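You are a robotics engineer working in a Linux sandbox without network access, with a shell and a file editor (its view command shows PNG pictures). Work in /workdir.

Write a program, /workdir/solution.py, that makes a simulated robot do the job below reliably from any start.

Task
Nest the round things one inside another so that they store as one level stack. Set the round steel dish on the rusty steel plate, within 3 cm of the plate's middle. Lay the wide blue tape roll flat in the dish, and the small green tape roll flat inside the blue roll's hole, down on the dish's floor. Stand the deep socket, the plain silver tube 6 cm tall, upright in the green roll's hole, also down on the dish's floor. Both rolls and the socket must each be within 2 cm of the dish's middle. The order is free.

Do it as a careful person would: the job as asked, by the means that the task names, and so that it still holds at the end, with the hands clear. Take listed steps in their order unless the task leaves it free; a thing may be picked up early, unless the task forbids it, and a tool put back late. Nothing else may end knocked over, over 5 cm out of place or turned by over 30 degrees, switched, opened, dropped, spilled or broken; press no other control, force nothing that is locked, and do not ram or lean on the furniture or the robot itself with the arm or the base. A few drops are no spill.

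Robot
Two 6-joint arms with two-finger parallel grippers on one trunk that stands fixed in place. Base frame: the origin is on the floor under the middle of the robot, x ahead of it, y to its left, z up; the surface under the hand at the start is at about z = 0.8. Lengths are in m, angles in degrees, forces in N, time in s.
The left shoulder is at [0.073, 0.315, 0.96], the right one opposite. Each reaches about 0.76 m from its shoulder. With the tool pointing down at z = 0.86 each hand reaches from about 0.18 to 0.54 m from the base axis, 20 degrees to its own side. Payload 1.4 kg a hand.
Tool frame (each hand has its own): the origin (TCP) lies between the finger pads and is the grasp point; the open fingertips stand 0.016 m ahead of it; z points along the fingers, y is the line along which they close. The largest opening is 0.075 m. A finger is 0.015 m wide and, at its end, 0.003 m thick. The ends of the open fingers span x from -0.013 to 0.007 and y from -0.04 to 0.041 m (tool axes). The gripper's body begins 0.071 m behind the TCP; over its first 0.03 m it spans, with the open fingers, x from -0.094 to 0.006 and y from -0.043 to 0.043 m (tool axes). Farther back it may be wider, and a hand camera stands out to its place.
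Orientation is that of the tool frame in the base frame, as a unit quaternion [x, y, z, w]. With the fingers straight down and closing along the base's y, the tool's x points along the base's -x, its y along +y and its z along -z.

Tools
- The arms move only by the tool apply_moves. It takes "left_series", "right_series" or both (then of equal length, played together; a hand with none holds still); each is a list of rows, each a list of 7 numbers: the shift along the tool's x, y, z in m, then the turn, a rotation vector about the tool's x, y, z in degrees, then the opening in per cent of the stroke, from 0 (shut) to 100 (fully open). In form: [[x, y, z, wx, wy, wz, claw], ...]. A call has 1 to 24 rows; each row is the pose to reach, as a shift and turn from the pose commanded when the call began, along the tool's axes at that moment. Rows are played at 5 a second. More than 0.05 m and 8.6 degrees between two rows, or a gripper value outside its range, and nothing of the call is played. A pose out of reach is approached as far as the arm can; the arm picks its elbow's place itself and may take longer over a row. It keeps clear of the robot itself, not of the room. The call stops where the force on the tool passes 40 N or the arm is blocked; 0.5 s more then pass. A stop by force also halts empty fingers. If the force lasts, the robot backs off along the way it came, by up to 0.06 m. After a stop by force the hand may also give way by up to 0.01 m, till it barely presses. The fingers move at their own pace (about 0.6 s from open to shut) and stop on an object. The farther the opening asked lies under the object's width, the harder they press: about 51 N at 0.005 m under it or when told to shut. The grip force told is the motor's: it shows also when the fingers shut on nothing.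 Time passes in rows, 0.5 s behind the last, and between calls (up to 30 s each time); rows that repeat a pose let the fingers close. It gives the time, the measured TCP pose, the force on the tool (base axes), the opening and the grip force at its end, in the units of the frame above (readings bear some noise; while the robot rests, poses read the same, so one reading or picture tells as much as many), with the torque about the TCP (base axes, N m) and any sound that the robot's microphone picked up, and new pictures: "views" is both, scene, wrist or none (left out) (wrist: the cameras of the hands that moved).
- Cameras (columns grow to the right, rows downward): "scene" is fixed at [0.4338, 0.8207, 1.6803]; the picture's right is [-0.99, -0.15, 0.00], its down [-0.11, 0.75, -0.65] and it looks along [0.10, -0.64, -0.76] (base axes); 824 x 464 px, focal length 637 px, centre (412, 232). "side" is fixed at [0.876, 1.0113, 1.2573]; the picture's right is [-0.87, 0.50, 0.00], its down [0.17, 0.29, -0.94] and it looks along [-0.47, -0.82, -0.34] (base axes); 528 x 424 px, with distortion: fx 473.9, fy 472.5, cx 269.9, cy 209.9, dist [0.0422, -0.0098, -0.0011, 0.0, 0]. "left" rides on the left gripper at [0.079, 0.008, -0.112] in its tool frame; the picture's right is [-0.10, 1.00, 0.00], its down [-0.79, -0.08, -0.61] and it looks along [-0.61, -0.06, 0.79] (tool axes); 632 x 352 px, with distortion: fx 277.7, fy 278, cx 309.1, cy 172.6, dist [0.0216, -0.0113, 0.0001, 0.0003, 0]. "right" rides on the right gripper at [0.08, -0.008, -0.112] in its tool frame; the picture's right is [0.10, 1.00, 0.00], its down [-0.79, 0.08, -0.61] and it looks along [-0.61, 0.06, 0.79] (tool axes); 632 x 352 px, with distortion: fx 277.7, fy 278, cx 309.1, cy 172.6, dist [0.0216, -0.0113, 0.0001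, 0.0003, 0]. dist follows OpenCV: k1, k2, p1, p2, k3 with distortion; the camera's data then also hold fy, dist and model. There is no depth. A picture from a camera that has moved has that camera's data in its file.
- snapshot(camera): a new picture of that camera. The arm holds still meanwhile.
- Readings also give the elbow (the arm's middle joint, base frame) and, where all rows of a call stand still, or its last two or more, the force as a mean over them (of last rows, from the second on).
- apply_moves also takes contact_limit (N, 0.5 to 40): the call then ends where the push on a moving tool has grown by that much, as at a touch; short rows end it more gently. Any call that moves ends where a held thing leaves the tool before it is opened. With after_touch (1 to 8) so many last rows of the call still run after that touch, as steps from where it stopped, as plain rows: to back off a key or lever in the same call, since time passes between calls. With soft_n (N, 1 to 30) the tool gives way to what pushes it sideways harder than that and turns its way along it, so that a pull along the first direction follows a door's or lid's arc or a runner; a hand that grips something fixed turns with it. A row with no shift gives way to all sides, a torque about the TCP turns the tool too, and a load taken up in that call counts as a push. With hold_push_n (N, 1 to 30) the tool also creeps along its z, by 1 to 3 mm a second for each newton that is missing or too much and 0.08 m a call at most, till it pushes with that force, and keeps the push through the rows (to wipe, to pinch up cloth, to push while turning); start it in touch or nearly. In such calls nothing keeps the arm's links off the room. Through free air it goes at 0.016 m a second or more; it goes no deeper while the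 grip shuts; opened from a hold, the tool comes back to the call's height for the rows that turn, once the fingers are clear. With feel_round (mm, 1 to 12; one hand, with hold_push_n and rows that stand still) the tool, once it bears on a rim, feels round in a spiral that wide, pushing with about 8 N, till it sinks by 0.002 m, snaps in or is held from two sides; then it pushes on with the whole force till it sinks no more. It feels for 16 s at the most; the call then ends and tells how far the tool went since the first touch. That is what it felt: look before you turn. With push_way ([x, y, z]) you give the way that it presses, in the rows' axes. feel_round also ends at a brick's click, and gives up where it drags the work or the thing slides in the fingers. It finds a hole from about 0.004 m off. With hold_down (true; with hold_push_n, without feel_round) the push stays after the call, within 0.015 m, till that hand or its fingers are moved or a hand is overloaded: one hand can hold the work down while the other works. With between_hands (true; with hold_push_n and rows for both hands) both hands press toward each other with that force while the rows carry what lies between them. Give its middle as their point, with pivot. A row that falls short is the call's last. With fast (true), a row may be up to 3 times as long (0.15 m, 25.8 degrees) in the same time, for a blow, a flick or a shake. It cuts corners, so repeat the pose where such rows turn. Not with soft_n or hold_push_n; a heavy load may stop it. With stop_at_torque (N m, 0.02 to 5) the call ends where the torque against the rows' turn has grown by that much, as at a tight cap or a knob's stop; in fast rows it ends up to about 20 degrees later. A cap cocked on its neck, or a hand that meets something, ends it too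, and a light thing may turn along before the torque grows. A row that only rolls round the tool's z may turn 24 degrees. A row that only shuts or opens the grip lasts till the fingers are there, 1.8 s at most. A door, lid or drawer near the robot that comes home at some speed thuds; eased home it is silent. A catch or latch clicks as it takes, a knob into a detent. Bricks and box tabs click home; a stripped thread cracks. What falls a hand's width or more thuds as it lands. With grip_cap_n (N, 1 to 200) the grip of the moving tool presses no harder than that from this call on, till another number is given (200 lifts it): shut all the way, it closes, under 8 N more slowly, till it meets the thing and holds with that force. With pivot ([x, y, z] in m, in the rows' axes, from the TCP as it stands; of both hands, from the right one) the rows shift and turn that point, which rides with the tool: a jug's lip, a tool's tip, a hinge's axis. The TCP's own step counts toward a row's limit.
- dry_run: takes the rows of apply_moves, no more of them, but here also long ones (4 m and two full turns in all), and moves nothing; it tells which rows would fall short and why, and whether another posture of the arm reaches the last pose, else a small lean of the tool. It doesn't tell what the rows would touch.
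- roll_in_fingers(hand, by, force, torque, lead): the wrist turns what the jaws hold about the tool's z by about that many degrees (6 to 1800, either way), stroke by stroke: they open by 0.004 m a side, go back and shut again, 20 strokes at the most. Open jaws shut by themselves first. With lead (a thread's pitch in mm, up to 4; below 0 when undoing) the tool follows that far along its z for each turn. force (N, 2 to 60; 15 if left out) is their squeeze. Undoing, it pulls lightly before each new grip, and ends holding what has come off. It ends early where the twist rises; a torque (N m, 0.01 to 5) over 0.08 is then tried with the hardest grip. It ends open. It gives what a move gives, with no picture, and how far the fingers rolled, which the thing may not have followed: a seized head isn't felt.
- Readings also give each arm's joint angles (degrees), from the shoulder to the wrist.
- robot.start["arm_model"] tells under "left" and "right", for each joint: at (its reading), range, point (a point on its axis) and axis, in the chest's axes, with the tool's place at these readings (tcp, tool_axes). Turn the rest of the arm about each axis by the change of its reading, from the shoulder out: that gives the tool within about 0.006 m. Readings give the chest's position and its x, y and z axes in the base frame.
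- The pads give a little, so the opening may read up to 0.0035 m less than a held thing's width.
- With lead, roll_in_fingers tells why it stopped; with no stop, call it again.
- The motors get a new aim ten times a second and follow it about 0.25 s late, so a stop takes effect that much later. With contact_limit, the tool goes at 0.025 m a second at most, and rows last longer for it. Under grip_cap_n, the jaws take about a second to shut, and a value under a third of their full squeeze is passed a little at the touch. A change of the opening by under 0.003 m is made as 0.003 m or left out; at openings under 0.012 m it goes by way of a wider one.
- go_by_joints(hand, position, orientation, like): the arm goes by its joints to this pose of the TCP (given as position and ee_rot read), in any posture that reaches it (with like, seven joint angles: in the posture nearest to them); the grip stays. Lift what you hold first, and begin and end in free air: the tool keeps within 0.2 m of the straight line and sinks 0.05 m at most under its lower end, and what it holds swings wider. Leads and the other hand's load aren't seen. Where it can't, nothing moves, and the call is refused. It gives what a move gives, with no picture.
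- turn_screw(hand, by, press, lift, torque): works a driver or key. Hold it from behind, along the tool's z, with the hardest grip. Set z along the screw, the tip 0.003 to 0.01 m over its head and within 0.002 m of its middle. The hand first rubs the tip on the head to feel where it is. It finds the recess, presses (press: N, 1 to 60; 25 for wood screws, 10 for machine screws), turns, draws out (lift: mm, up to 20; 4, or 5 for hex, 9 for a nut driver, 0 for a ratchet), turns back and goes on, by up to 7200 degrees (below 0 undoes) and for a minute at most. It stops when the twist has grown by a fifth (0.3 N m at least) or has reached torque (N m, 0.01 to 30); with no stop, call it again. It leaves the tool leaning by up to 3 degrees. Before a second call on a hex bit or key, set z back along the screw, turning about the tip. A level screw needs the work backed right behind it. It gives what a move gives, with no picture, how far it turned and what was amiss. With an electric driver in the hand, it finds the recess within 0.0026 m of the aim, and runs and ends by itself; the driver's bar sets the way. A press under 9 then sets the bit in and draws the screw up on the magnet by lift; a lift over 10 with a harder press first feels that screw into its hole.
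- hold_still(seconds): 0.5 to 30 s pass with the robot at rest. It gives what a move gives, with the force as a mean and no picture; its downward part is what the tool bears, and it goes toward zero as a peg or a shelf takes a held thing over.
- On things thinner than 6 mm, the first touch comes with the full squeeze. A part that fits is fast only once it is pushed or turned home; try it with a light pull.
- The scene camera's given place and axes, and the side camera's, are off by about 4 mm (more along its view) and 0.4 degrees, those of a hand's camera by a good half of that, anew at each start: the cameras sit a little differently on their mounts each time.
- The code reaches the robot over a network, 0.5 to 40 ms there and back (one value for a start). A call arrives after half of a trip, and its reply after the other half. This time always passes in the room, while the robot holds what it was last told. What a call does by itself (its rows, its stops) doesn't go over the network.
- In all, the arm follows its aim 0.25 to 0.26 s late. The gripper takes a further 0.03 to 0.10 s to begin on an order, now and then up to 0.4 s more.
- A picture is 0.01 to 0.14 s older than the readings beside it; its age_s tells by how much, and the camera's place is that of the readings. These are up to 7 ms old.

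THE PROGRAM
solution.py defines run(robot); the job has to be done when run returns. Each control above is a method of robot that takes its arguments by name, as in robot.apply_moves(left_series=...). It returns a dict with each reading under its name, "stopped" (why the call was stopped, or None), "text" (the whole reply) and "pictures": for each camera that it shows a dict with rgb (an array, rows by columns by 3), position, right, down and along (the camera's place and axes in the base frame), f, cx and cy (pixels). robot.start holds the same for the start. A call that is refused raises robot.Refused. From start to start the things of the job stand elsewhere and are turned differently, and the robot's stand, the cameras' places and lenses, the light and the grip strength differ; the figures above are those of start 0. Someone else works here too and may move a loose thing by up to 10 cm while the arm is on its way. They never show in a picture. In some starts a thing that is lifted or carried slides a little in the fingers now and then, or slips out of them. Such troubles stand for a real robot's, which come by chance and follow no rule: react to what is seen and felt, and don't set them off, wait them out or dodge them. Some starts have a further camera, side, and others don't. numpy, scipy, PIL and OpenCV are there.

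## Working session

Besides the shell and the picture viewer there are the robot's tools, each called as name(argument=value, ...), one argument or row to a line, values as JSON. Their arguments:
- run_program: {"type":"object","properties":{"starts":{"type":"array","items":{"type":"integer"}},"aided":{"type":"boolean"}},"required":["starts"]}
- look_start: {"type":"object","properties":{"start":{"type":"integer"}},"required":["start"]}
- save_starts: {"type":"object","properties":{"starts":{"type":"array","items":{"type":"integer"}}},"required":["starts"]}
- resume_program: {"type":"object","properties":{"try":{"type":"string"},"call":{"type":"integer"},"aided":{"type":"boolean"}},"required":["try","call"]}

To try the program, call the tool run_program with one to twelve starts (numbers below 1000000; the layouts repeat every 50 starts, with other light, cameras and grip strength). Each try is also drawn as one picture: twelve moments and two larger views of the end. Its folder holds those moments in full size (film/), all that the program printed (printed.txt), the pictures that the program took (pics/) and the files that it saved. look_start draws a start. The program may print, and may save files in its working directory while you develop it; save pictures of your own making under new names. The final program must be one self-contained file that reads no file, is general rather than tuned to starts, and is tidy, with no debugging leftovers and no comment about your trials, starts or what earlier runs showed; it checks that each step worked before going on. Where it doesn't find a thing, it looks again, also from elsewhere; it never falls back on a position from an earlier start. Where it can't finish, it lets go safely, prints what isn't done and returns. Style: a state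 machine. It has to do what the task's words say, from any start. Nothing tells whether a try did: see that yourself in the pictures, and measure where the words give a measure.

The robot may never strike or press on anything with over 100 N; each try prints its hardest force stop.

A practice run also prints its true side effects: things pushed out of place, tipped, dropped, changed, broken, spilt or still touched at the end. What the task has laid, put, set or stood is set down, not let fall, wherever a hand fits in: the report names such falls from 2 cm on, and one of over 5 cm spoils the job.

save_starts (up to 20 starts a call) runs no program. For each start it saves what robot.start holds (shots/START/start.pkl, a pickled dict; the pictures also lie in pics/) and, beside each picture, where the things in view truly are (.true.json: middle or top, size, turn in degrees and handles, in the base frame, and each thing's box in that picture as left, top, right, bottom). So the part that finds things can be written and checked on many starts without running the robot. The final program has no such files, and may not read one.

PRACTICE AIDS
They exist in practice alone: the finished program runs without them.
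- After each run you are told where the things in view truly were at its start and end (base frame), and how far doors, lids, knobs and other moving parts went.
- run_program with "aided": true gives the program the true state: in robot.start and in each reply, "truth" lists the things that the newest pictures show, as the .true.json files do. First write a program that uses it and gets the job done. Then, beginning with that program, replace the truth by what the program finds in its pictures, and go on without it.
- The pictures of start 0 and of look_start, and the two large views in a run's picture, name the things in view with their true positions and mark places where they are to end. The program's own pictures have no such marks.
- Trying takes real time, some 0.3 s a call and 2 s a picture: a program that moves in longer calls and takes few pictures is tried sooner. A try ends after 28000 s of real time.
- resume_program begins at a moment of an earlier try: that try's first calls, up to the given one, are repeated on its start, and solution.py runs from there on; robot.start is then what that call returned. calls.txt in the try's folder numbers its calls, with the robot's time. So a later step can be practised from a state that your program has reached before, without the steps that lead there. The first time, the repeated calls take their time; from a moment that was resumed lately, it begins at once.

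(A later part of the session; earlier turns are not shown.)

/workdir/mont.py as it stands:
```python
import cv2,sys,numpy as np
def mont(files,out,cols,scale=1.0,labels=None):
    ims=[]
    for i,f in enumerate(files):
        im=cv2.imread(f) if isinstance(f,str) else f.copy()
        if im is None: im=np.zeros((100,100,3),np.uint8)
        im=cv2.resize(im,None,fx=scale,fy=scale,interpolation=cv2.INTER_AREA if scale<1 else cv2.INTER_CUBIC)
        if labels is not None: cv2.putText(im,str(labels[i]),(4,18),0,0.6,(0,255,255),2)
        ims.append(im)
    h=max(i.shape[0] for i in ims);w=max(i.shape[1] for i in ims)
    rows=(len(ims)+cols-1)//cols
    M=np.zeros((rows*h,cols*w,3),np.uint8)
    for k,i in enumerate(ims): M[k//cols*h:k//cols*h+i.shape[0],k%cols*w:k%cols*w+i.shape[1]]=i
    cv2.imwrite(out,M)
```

View /workdir/v/a.png

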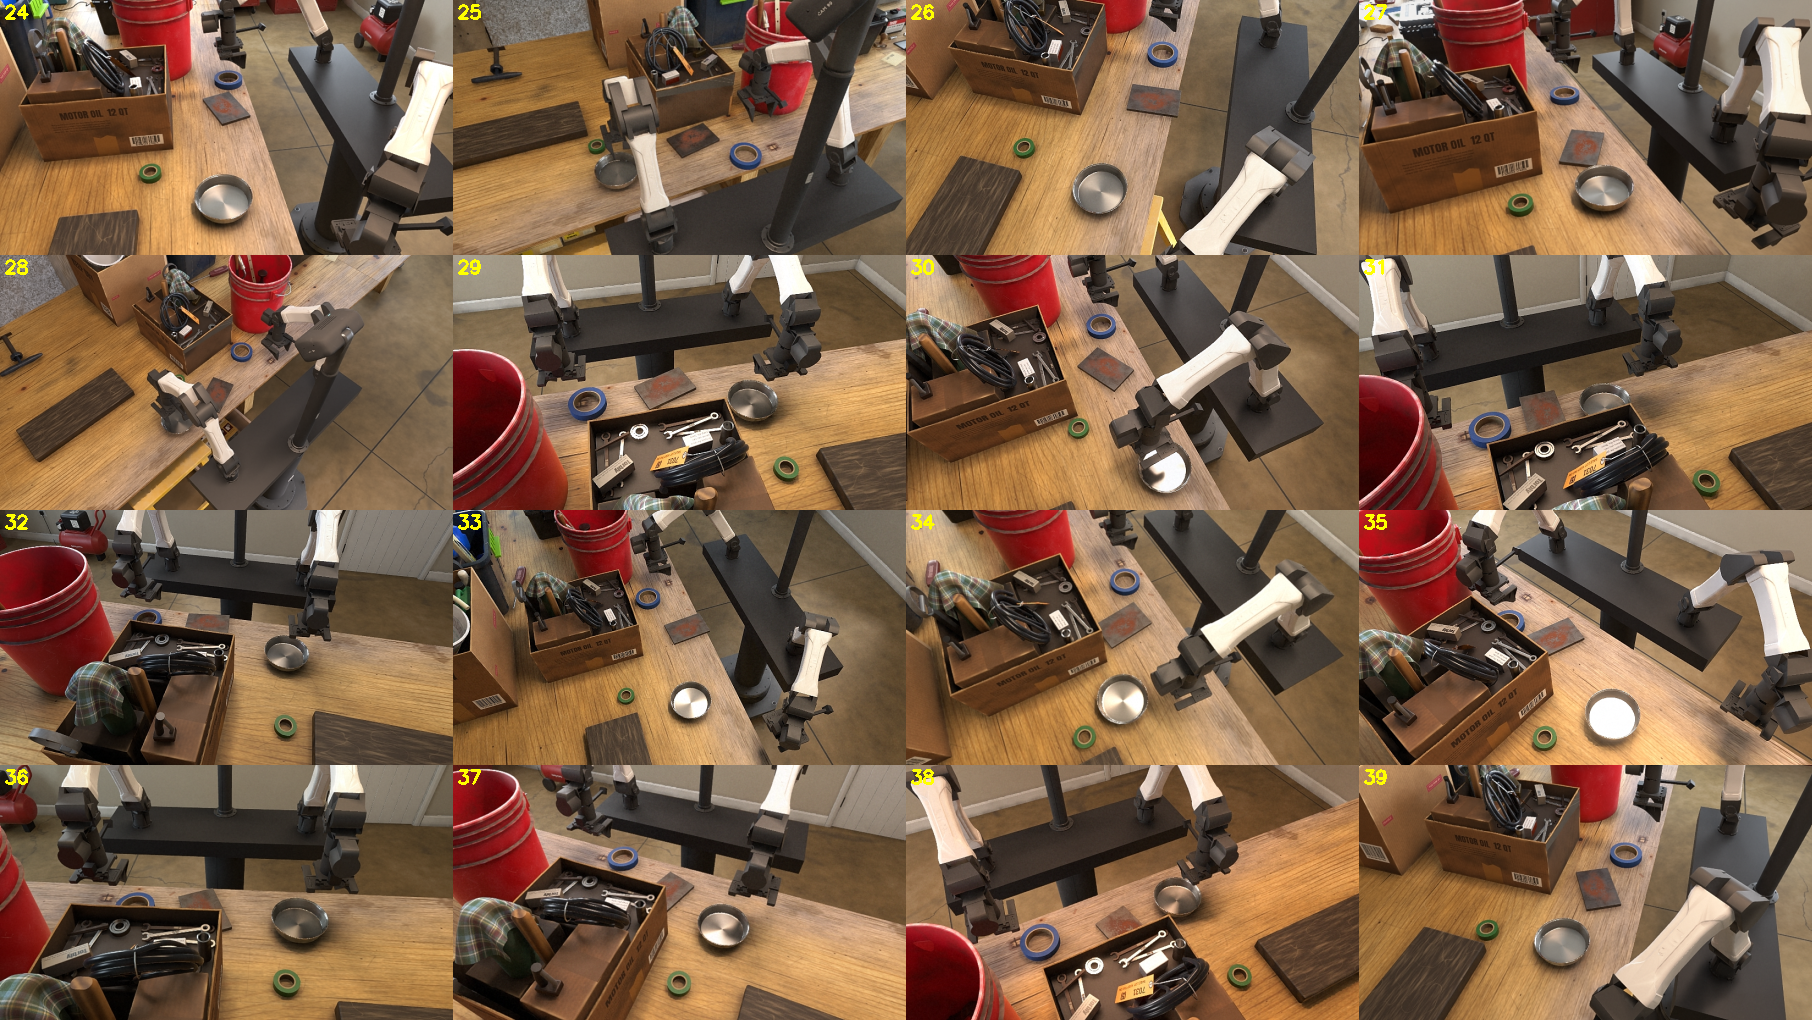

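View /workdir/v/b.png

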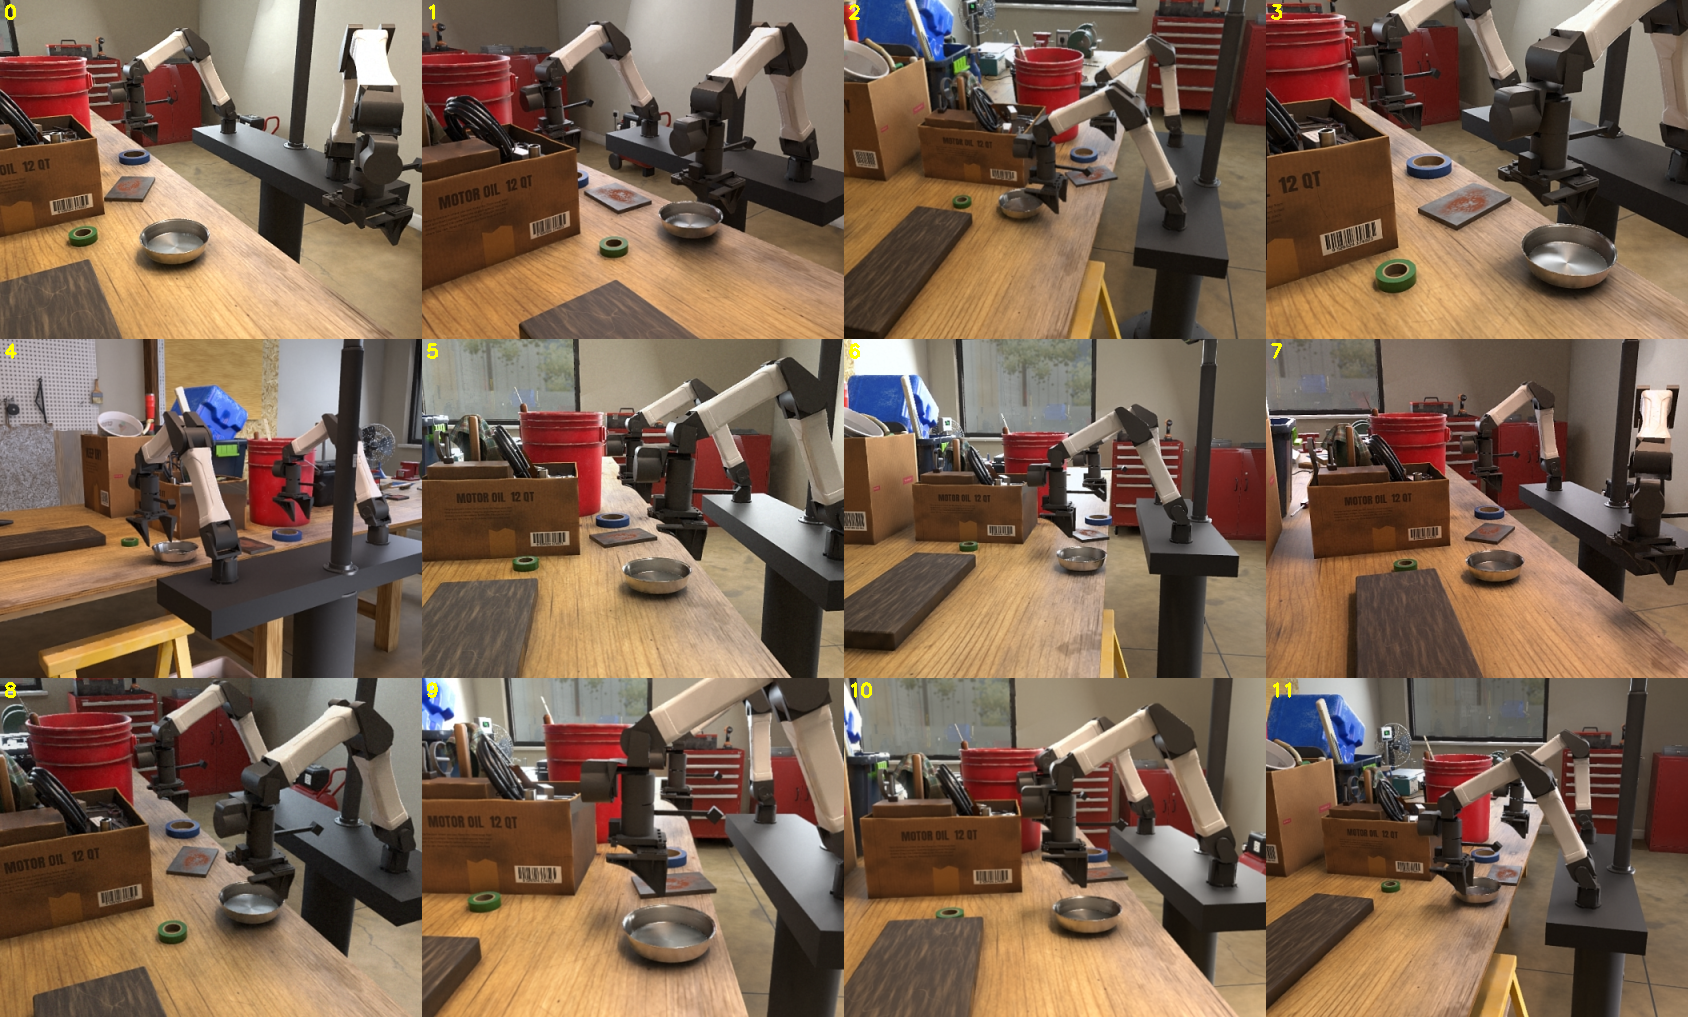

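View /workdir/v/c.png

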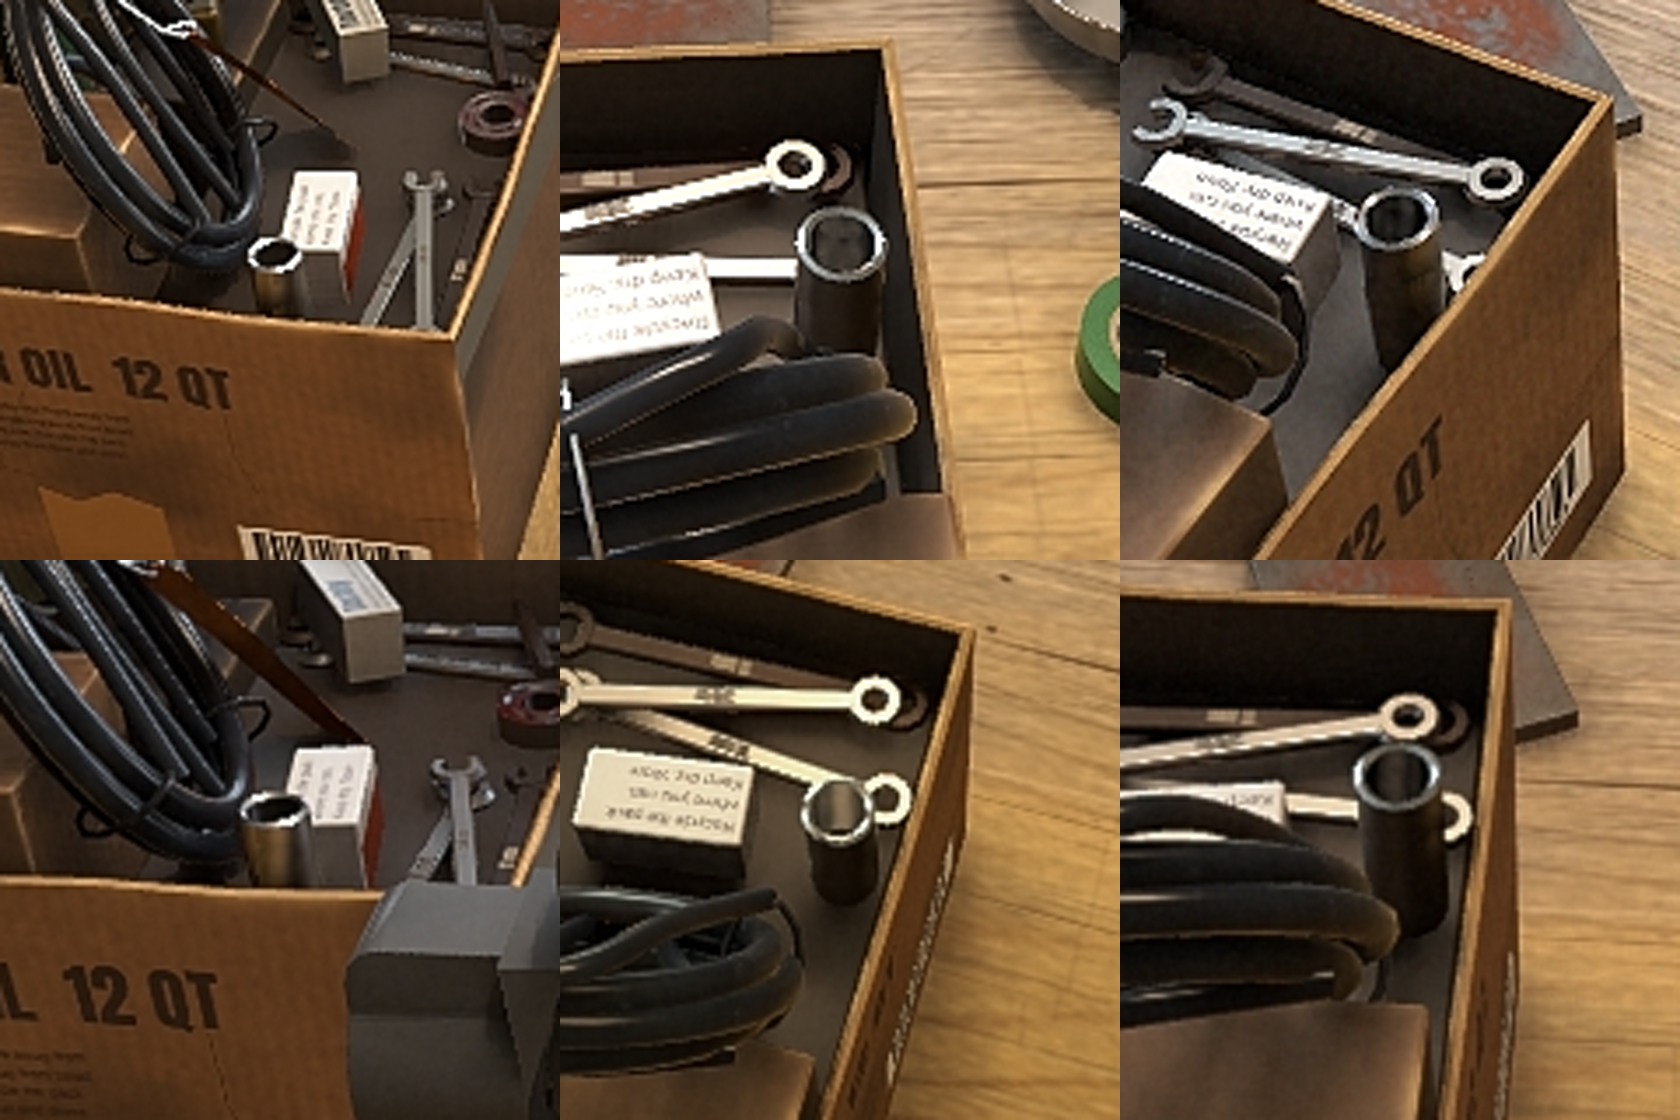

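```bash
cd /workdir; cat > dev.py <<'E'
import json,pickle,glob,os,cv2
import numpy as np
from mont import mont
def load(s):
    d=pickle.load(open(f'shots/{s}/start.pkl','rb'))
    T={}
    for f in glob.glob(f'shots/{s}/pics/*.true.json'):
        for t in json.load(open(f))['things']: T.setdefault(t['name'],t)
    return d,T
def proj(p,P):
    R=np.array([p['right'],p['down'],p['along']]); q=(np.asarray(P,float)-np.array(p['position']))@R.T
    x=q[...,0]/q[...,2];y=q[...,1]/q[...,2]
    if 'dist' in p:
        k1,k2,p1,p2,k3=p['dist'];r2=x*x+y*y;s=1+k1*r2+k2*r2*r2
        x,y=x*s+2*p1*x*y+p2*(r2+2*x*x),y*s+p1*(r2+2*y*y)+2*p2*x*y
    return np.stack([p['f']*x+p['cx'],p.get('fy',p['f'])*y+p['cy']],-1)
def ortho(p,c,z,half,res):
    n=int(2*half/res); u=(np.arange(n)-n/2+.5)*res
    Y,X=np.meshgrid(c[1]-u,c[0]-u)
    uv=proj(p,np.stack([X,Y,np.full_like(X,z)],-1)).astype(np.float32)
    return cv2.remap(np.ascontiguousarray(p['rgb'][...,::-1]),uv[...,0],uv[...,1],cv2.INTER_CUBIC)
E
python3 - <<'E'
from dev import *
ims=[];L=[]
for z in [0.99,1.0,1.01,1.024]:
    A=[]
    for s in range(40):
        d,T=load(s); c=T['deep socket']['centre']
        A.append(ortho(d['pictures']['scene'],c,z,0.15,0.0006).astype(np.float32))
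    im=np.mean(A,0); im=(255*(im/255)**0.7).astype(np.uint8)
    for k in range(0,501,83): 
        cv2.line(im,(k,0),(k,8),(0,255,0));cv2.line(im,(0,k),(8,k),(0,255,0))
    ims.append(im);L.append(z)
mont(ims,'v/a.png',4,0.9,L)
for s in (0,1,5):
    d,T=load(s)
    m=d['arm_model']['right']
    print(m['at']);print(np.array(m['point']));print(m['tcp'])
E
```

```text
[0.02, 26.82, 0.0, 93.21, 59.65, 89.7, -0.27]
[[ 0.06   -0.3    -0.0409]
 [ 0.08   -0.3     0.    ]
 [ 0.08   -0.3     0.    ]
 [ 0.1991 -0.2999  0.2356]
 [ 0.4412 -0.2998  0.1649]
 [ 0.4812 -0.2998  0.0912]
 [ 0.4418 -0.2997  0.0556]]
[0.3986, -0.2992, -0.0756]
[-0.31, 26.83, 0.0, 93.32, 59.56, 89.55, -0.3]
[[ 0.06   -0.3    -0.0409]
 [ 0.08   -0.3001  0.    ]
 [ 0.08   -0.3001  0.    ]
 [ 0.1992 -0.3007  0.2356]
 [ 0.4411 -0.3021  0.1644]
 [ 0.481  -0.3023  0.0906]
 [ 0.4417 -0.3018  0.0551]]
[0.3984, -0.3008, -0.0761]
[-0.24, 26.79, 0.0, 93.36, 59.94, 90.44, -0.25]
[[ 0.06   -0.3    -0.0409]
 [ 0.08   -0.3001  0.    ]
 [ 0.08   -0.3001  0.    ]
 [ 0.199  -0.3006  0.2357]
 [ 0.441  -0.3016  0.1645]
 [ 0.4803 -0.3018  0.0904]
 [ 0.4408 -0.3019  0.0552]]
[0.3966, -0.3029, -0.0757]
```

View /workdir/v/a.png

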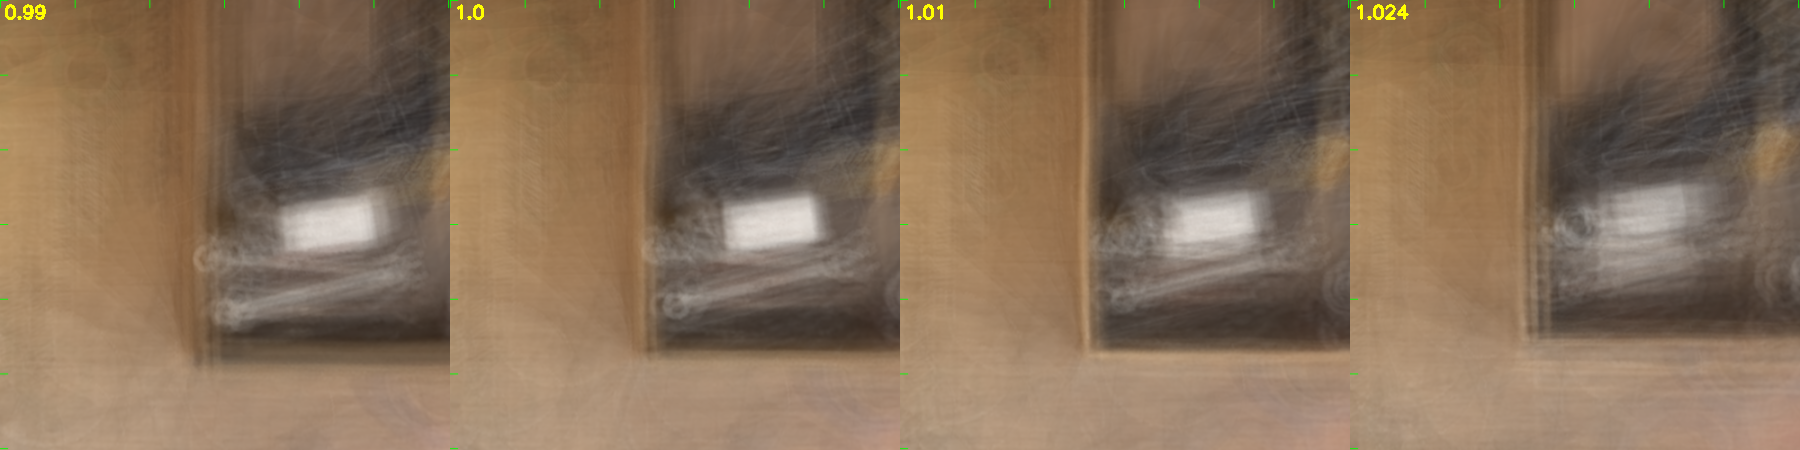

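```bash
cd /workdir; cat > explib.py <<'E'
import numpy as np, pickle, cv2, time
from scipy.spatial.transform import Rotation as Rot
np.set_printoptions(precision=4,suppress=True,linewidth=160)
BASE={'left':np.array([0.06,0.3]),'right':np.array([0.06,-0.3])}
def orient(az,tilt,roll=0):
    return (Rot.from_euler('z',az,degrees=True)*Rot.from_euler('y',180-tilt,degrees=True)*Rot.from_euler('z',roll,degrees=True)).as_matrix()
def azim(h,p): return np.degrees(np.arctan2(p[1]-BASE[h][1],p[0]-BASE[h][0]))
LOG=[]
class Arm:
    def __init__(s,robot,h):
        s.r=robot;s.h=h;s.take(robot.start);s.cp=s.p.copy();s.cR=s.R.copy();s.g=100
    def take(s,d):
        s.d=d;s.p=np.array(d[s.h+'_position']);s.R=Rot.from_quat(d[s.h+'_ee_rot']).as_matrix()
    def go(s,p,R=None,g=None,v=0.04,views=None,tag='',hold=0,**kw):
        p=np.array(p,float);R=s.cR if R is None else R; g=s.g if g is None else g
        dp=s.cR.T@(p-s.cp);w=Rot.from_matrix(s.cR.T@R).as_rotvec(degrees=True)
        n=int(max(1,np.ceil(np.linalg.norm(dp)/v),np.ceil(np.linalg.norm(w)/8)))
        if n+hold>24:
            s.go((p+s.cp)/2,s.cR@Rot.from_rotvec(w/2,degrees=True).as_matrix(),g,v); return s.go(p,R,g,v,views,tag,hold,**kw)
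        rows=[[*(dp*k/n),*(w*k/n),g] for k in range(1,n+1)]; rows+=[rows[-1]]*hold
        if views: kw['views']=views
        d=s.r.apply_moves(**{s.h+'_series':[[float(x) for x in r] for r in rows]},**kw)
        s.cp,s.cR,s.g=p,R,g;s.take(d)
        print(tag,s.h,'t',d['t'],'cmd',p,'err mm',(s.p-p)*1000,'deg',Rot.from_matrix(s.R@R.T).as_rotvec(degrees=True).round(2),'F',d[s.h+'_contact_force'],'w',d[s.h+'_width'],'q',d[s.h+'_joint angles'],d['stopped'] or '')
        LOG.append((tag,s.h,p,R,d))
        return d
def dump(): pickle.dump(LOG,open('log.pkl','wb'))
E
cat > e1.py <<'E'
def run(robot):
    T={t['name']:np.array(t['centre']) for t in robot.start['truth']['things']} if isinstance(robot.start['truth'],dict) else {t['name']:np.array(t['centre']) for t in robot.start['truth']}
    L=Arm(robot,'left');Rr=Arm(robot,'right')
    d=L.go(L.p+[0,0,0.12],tag='up');print(d['text'])
    dish=T['steel parts dish'];gr=T['insulating tape'];so=T['deep socket'];pl=T['steel plate'];bl=T['masking tape']
    def at(A,p,tilt,roll=0,**k): return A.go(p,orient(azim(A.h,p),tilt,roll),**k)
    d=at(L,[dish[0]-0.06,dish[1],0.95],0,views='both',tag='dish1');print(d['text'])
    at(L,[dish[0]-0.06,dish[1],0.89],0,views='wrist',tag='dish2')
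    at(L,[0.45,0.28,1.05],20,views='wrist',tag='survey',g=0)
    at(L,[gr[0]-0.08,gr[1]+0.02,0.93],45,views='wrist',tag='green1',g=50)
    at(L,[0.55,0.25,1.15],60,views='wrist',tag='s0',g=100)
    at(L,so+[-0.07,0.025,0.16],70,views='wrist',tag='s1')
    at(L,so+[-0.04,0.015,0.11],80,views='both',tag='s2')
    d=robot.snapshot(camera='side');LOG.append(('side','left',None,None,d));print(d['text'])
    at(L,[0.5,0.25,1.1],40,tag='back')
    at(L,[0.4,0.25,1.0],0,tag='back')
    at(L,[pl[0]-0.08,pl[1]+0.06,0.95],0,views='wrist',tag='plate')
    at(L,[0.35,0.35,1.0],0,tag='back')
    at(Rr,[bl[0]-0.05,bl[1],0.95],0,views='wrist',tag='blue1')
    at(Rr,[bl[0],bl[1]+0.047,0.87],0,views='wrist',tag='blue2',g=50)
    dump()
E
cat explib.py e1.py > solution.py
```

```text
(no output)
```

run_program(
  starts=[1],
  aided=true,
)

```text
start 1: the program ran to its end; ended at 20 s after 15 calls; force stops 0; side effects: none; picture: runs/003_start1/film.png
truly, at the start (base frame, m): steel parts dish middle [0.423, 0.243, 0.821], turned -42.0 degrees; steel plate middle [0.439, -0.015, 0.806], turned -94.0 degrees; masking tape middle [0.469, -0.205, 0.812], turned -26.0 degrees; insulating tape middle [0.621, 0.205, 0.809], turned -112.0 degrees; deep socket middle [0.718, 0.065, 0.994], turned -90.0 degrees; drift punch middle [0.675, -0.178, 0.976], turned -70.0 degrees; red pail middle [0.674, -0.45, 0.98], turned -90.0 degrees; ball bearing race middle [0.66, -0.118, 0.97], turned -90.0 degrees; rusty 11 mm combination wrench middle [0.718, -0.195, 0.968], turned -2.0 degrees; 9 mm combination wrench middle [0.713, -0.165, 0.968], turned -10.0 degrees; spark plug box middle [0.757, -0.179, 0.986], turned -60.0 degrees; rusty 11 mm combination wrench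 middle [0.653, 0.002, 0.968], turned -88.0 degrees; steel case lid middle [0.717, -0.068, 0.961], turned to -0.0 degrees (shut 0.0, open 100.0); 3/8 in combination wrench middle [0.67, 0.001, 0.975], turned -76.0 degrees; 10 mm combination wrench middle [0.685, 0.011, 0.968], turned -94.0 degrees
truly, at the end (base frame, m): steel parts dish middle [0.423, 0.243, 0.821], turned -42.0 degrees; steel plate middle [0.439, -0.015, 0.806], turned -94.0 degrees; masking tape middle [0.469, -0.205, 0.812], turned -26.0 degrees; insulating tape middle [0.621, 0.205, 0.809], turned -112.0 degrees; deep socket middle [0.718, 0.065, 0.994], turned -90.0 degrees; ball bearing race middle [0.66, -0.118, 0.97], turned -90.0 degrees; drift punch middle [0.675, -0.178, 0.976], turned -70.0 degrees; 9 mm combination wrench middle [0.713, -0.165, 0.968], turned -10.0 degrees; rusty 11 mm combination wrench middle [0.718, -0.195, 0.968], turned -2.0 degrees; rusty 11 mm combination wrench middle [0.653, 0.002, 0.968], turned -88.0 degrees; steel case lid middle [0.717, -0.068, 0.961], turned to -0.0 degrees (shut 0.0, open 100.0); 3/8 in combination wrench middle [0.67, 0.001, 0.975], turned -76.0 degrees; 10 mm combination wrench middle [0.685, 0.011, 0.968], turned -94.0 degrees; spark plug box middle [0.757, -0.179, 0.986], turned -60.0 degrees; rivet tin middle [0.72, 0.0, 0.982], turned -82.0 degrees; orange lot tag middle [0.763, -0.071, 1.015], its own corners [[0.772, -0.033, 1.067], [0.725, -0.089, 0.966], [0.754, -0.11, 0.964], [0.803, -0.051, 1.063]], 72% lying open
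truly, parts that move: steel case lid turns from 0 (shut) to 100 (open) degrees: -0 at the start, -0 to -0 on the way, -0 at the end
075
left_grip_force: 0.0
left_joint angles: [10.7, 18.3, 0.0, 90.7, 71.4, 90.2, 0.1]
left_elbow: [0.161, 0.281, 1.2109]
right_position: [0.3985, -0.3011, 0.8839]
right_ee_rot: [0.001, 1.0, 0.004, 0.003]
right_contact_force: [0.8, -0.3, -0.2]
right_torque: [-0.02, -0.04, 0.01]
right_width: 0.075
right_grip_force: 0.0
right_joint angles: [-0.4, 26.8, 0.0, 93.3, 59.6, 89.5, -0.3]
right_elbow: [0.1988, -0.3011, 1.1958]
left joints allow a turn about the tool's z of: [120.0, -120.0]
chest position: [-0.0002, 0.0, 0.96]
chest axes: [[1.0, 0.0, 0.0], [0.0, 1.0, 0.0], [0.0, 0.0, 1.0]]
dish2 left t 3.4 cmd [0.363 0.243 0.89 ] err mm [ 2.1 -1.1  3.7] deg [-0.06 -0.68 -0.01] F [-0.9, -0.6, 2.5] w 0.075 q [10.8, 20.1, 0.0, 100.6, 58.7, 90.1, 0.1] 
survey left t 4.9 cmd [0.45 0.28 1.05] err mm [ 0.5 -0.4  2. ] deg [ 0.33 -0.18 -0.26] F [-8.2, -0.3, -6.1] w 0.0 q [3.2, 20.5, 0.0, 63.4, 76.0, 90.4, -0.1] 
green1 left t 6.4 cmd [0.541 0.225 0.93 ] err mm [ 2.6  2.7 10.3] deg [-0.1  -0.67  0.28] F [-0.5, 1.1, 4.0] w 0.038 q [8.5, 18.9, 0.0, 101.0, 14.4, 90.0, 0.0] 
s0 left t 8.1 cmd [0.55 0.25 1.15] err mm [-0.3 -3.3 -6.5] deg [ 0.23  0.44 -0.27] F [-1.3, -0.2, -3.7] w 0.075 q [6.3, 10.8, 0.0, 73.5, 36.1, 90.3, 0.0] 
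s1 left t 9.7 cmd [0.648 0.09  1.154] err mm [-0.7  1.7  2.4] deg [-0.12 -0.42  0.66] F [-12.5, 3.7, -7.9] w 0.075 q [19.7, 38.8, 0.0, 38.5, 32.2, 90.6, 0.2] 
s2 left t 10.6 cmd [0.678 0.08  1.104] err mm [ 2.7 -2.2 -8.9] deg [0.28 0.98 0.3 ] F [4.3, -0.7, 0.4] w 0.075 q [19.8, 37.2, 0.0, 63.5, 0.3, 90.4, 0.2] 
taken
back left t 12.6 cmd [0.5  0.25 1.1 ] err mm [ 2.2 -0.7 -6.6] deg [-0.05  0.66  0.35] F [-1.1, -0.1, -3.5] w 0.075 q [6.6, 16.0, 0.0, 66.0, 58.8, 90.2, 0.4] 
back left t 14.3 cmd [0.4  0.25 1.  ] err mm [3.1 1.2 3.7] deg [-0.3 -0.9  0.1] F [4.1, -0.6, 3.3] w 0.075 q [8.0, 26.9, 0.0, 65.6, 86.6, 89.9, -0.1] 
plate left t 16.0 cmd [0.359 0.045 0.95 ] err mm [-2.2  3.   2.4] deg [-0.15 -0.07  0.58] F [-8.2, 6.9, -3.4] w 0.075 q [40.2, 37.9, 0.0, 60.4, 81.7, 89.9, 0.4] 
back left t 18.1 cmd [0.35 0.35 1.  ] err mm [-0.9 -2.6 -1.5] deg [ 0.45  0.15 -0.03] F [-4.9, -0.2, -3.3] w 0.075 q [-9.2, 14.5, 0.0, 84.0, 81.6, 90.4, 0.7] 
blue1 right t 19.2 cmd [ 0.419 -0.205  0.95 ] err mm [0.1 1.4 2.5] deg [ 0.17 -0.44 -0.46] F [-2.4, -1.4, -0.9] w 0.075 q [14.9, 32.5, 0.0, 68.9, 78.2, 89.9, 0.5] 
blue2 right t 20.3 cmd [ 0.469 -0.158  0.87 ] err mm [-1.7 -0.6  4. ] deg [ 0.21 -0.55 -0.39] F [-9.9, -4.0, -1.4] w 0.038 q [19.1, 49.6, 0.0, 57.9, 71.9, 90.0, 0.4]
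```

```bash
cd /workdir; ls runs/003_start1 runs/003_start1/pics; head -c 2500 runs/003_start1/printed.txt; cat runs/003_start1/calls.txt | cut -c1-200; python3 - <<'E'
from dev import *
F=sorted(f for f in glob.glob('runs/003_start1/pics/*.png') if '000_' not in f and ('left' in f or 'right' in f))
mont(F,'v/a.png',3,1,[os.path.basename(f) for f in F])
E
```

```text
runs/003_start1:
calls.txt
film
film.png
log.pkl
pics
printed.txt
solution.py

runs/003_start1/pics:
000_left.json
000_left.png
000_right.json
000_right.png
000_scene.json
000_scene.png
000_side.json
000_side.png
002_left.json
002_left.png
002_scene.json
002_scene.png
003_left.json
003_left.png
004_left.json
004_left.png
005_left.json
005_left.png
006_left.json
006_left.png
008_left.json
008_left.png
009_left.json
009_left.png
009_scene.json
009_scene.png
010_side.json
010_side.png
013_left.json
013_left.png
016_right.json
016_right.png
017_right.json
017_right.png
up left t 1.4 cmd [0.3977 0.3032 1.0049] err mm [-0.7  0.1 -0.2] deg [0. 0. 0.] F [-5.6, 0.1, -3.2] w 0.075 q [-0.3, 25.0, 0.0, 68.2, 86.5, 90.4, -0.3] 
t: 1.4
left_position: [0.397, 0.3033, 1.0047]
left_ee_rot: [0.0, 1.0, 0.003, 0.002]
left_contact_force: [-5.6, 0.1, -3.2]
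left_torque: [0.0, -0.07, 0.01]
left_width: 0.075
left_grip_force: 0.0
left_joint angles: [-0.3, 25.0, 0.0, 68.2, 86.5, 90.4, -0.3]
left_elbow: [0.1919, 0.3009, 1.1989]
right_position: [0.3985, -0.3011, 0.8839]
right_ee_rot: [0.001, 1.0, 0.004, 0.003]
right_contact_force: [0.1, -0.4, 0.2]
right_torque: [-0.04, -0.02, 0.02]
right_width: 0.075
right_grip_force: 0.1
right_joint angles: [-0.4, 26.8, 0.0, 93.3, 59.6, 89.5, -0.3]
right_elbow: [0.1988, -0.3011, 1.1958]
left joints allow a turn about the tool's z of: [120.0, -120.0]
chest position: [-0.0002, 0.0, 0.96]
chest axes: [[1.0, 0.0, 0.0], [0.0, 1.0, 0.0], [0.0, 0.0, 1.0]]
dish1 left t 2.5 cmd [0.363 0.243 0.95 ] err mm [-0.1  0.  -2.2] deg [ 0.26  0.32 -0.01] F [6.1, -0.7, 1.0] w 0.075 q [10.7, 18.3, 0.0, 90.7, 71.4, 90.2, 0.1] 
t: 2.5
left_position: [0.3629, 0.243, 0.9478]
left_ee_rot: [0.093, 0.996, 0.002, -0.003]
left_contact_force: [6.1, -0.7, 1.0]
left_torque: [0.0, 0.03, 0.0]
left_width: 0.075
left_grip_force: 0.0
left_joint angles: [10.7, 18.3, 0.0, 90.7, 71.4, 90.2, 0.1]
left_elbow: [0.161, 0.281, 1.2109]
right_position: [0.3985, -0.3011, 0.8839]
right_ee_rot: [0.001, 1.0, 0.004, 0.003]
right_contact_force: [0.8, -0.3, -0.2]
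right_torque: [-0.02, -0.04, 0.01]
right_width: 0.075
right_grip_force: 0.0
right_joint angles: [-0.4, 26.8, 0.0, 93.3, 59.6, 89.5, -0.3]
right_elbow: [0.1988, -0.3011, 1.1958]
left joints allow a turn about the tool's z of: [120.0, -120.0]
chest position: [-0.0002, 0.0, 0.96]
chest axes: [[1.0, 0.0, 0.0], [0.0, 1.0, 0.0], [0.0, 0.0, 1.0]]
dish2 left t 3.4 cmd [0.363 0.243 0.89 ] err mm [ 2.1 -1.1  3.7] deg [-0.06 -0.68 -0.01] F [-0.9, -0.6, 2.5] w 0.075 q [10.8, 20.1, 0.0, 100.6, 58.7, 90.1, 0.1] 
survey left t 4.9 cmd [0.45 0.28 1.05] err mm [ 0.5 -0.4  2. ] deg [ 0.33 -0.18 -0.26] F [-8.2, -0.3, -6.1] w 0.0 q [3.2, 20.5, 0.0, 63.4, 76.0, 90.4, -0.1] 
green1 left t 6.4 cmd [0.541 0.225 0.93 ] err mm [ 2.6  2.7 10.3] deg [-0.1  -0.67  0.28] F [-0.5, 1.1, 4.0] w 0.038 q [8.5, 18.9, 0.0, 101.0, 14.4, 90.0, 0.0] 
s0 left t 8.1 cmd [0.55 0.25 1.15] err mm [-0.3 -3.3 -6.5] deg [ 0.23  0.44 -0.27] F [-1.3, -0.2, -3.7] w 0.075 q [6.3, 10.8, 0.0, 73.5, 36.1, 90.3, 0.0] 
s1 left t 9.7 cmd [0.648 0.09  1.154] err m1 1.4 s apply_moves
2 2.5 s apply_moves
3 3.4 s apply_moves
4 4.9 s apply_moves
5 6.4 s apply_moves
6 8.1 s apply_moves
7 9.7 s apply_moves
8 10.6 s apply_moves
9 10.7 s snapshot
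10 12.6 s apply_moves
11 14.3 s apply_moves
12 16.0 s apply_moves
13 18.1 s apply_moves
14 19.2 s apply_moves
15 20.3 s apply_moves
```

View /workdir/v/a.png

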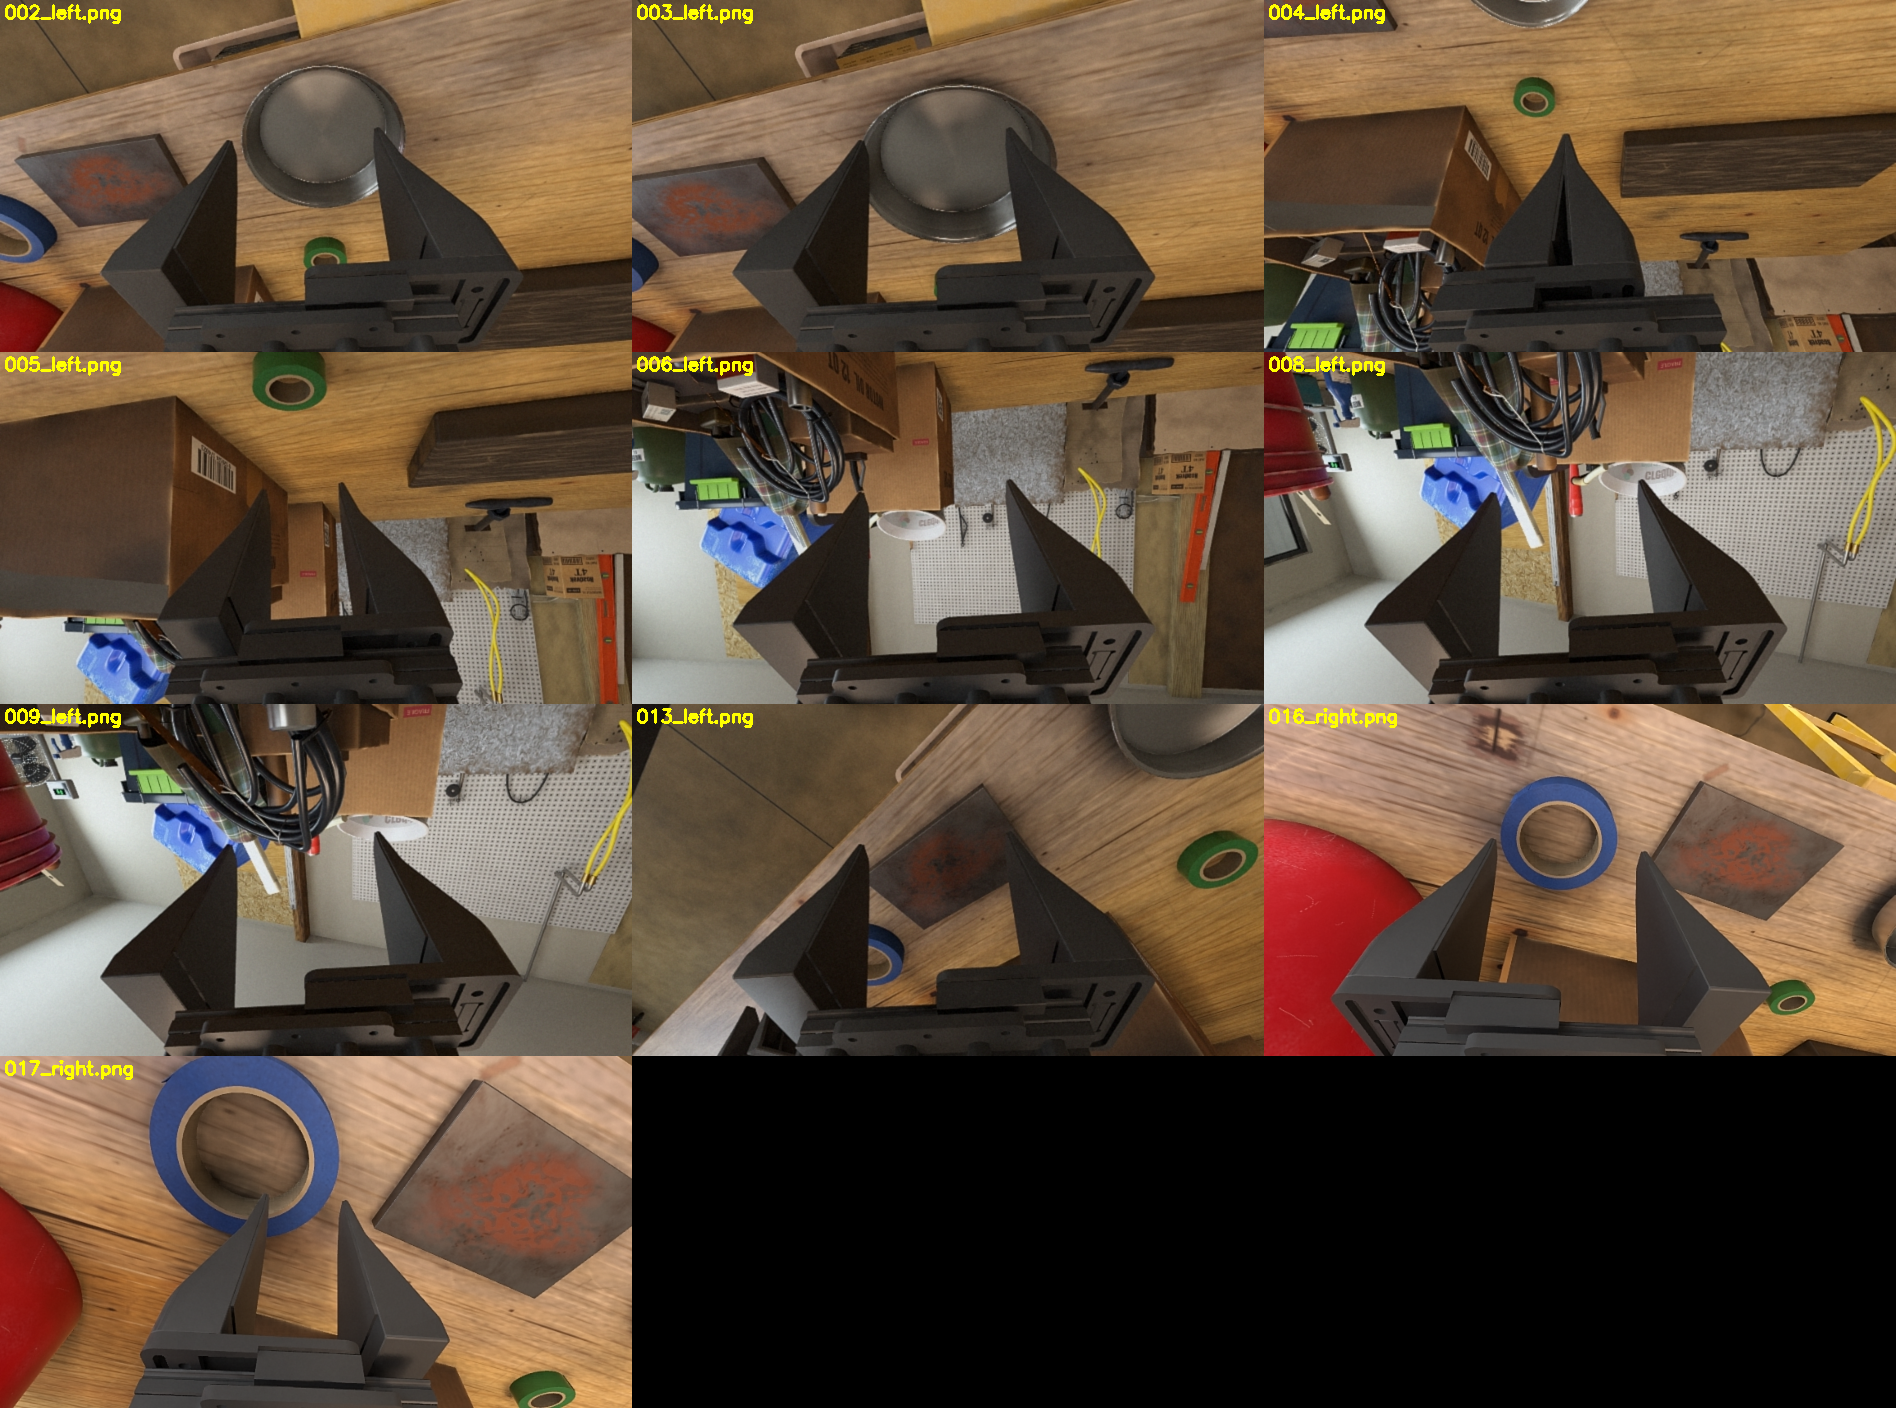

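```bash
cd /workdir; cat >> dev.py <<'E'
def circ(c,r,z,n=90):
    a=np.linspace(0,2*np.pi,n); return np.stack([c[0]+r*np.cos(a),c[1]+r*np.sin(a),np.full(n,z)],-1)
def drawc(im,p,P,col,sc=1):
    q=(P-np.array(p['position']))@np.array(p['along'])
    if q.min()<0.02: return
    uv=proj(p,P)
    if np.abs(uv).max()>3000: return
    cv2.polylines(im,[(((uv+.5)*sc-.5)*16).astype(np.int32)],False,col,1,cv2.LINE_AA,4)
def rect(t,z):
    a=np.radians(t['yaw']);R=np.array([[np.cos(a),-np.sin(a)],[np.sin(a),np.cos(a)]])
    q=np.array([[1,1],[1,-1],[-1,-1],[-1,1],[1,1]])*[.085,.055]@R.T+t['centre'][:2]
    return np.c_[q,np.full(5,z)]
def overlay(p,T,sc=1):
    im=cv2.resize(np.ascontiguousarray(p['rgb'][...,::-1]),None,fx=sc,fy=sc,interpolation=cv2.INTER_CUBIC)
    for n,r,z in [('steel parts dish',.074,.842),('masking tape',.056,.825),('insulating tape',.031,.819),('deep socket',.0125,1.024)]:
        drawc(im,p,circ(T[n]['centre'],r,z),(0,255,255),sc)
    drawc(im,p,rect(T['steel plate'],.812),(0,255,255),sc)
    return im
E
python3 - <<'E'
from dev import *
L=pickle.load(open('runs/003_start1/log.pkl','rb'))
d,T=load(1)
ims=[]
for tag,h,p,R,d in L:
    if h in d['pictures'] and tag in('dish1','survey','green1','s2','blue1','blue2'): ims.append(overlay(d['pictures'][h],T))
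mont(ims,'v/a.png',3,1)
mont(['runs/003_start1/pics/009_scene.png','runs/003_start1/pics/010_side.png'],'v/b.png',2,1.1)
E
```

```text
(no output)
```

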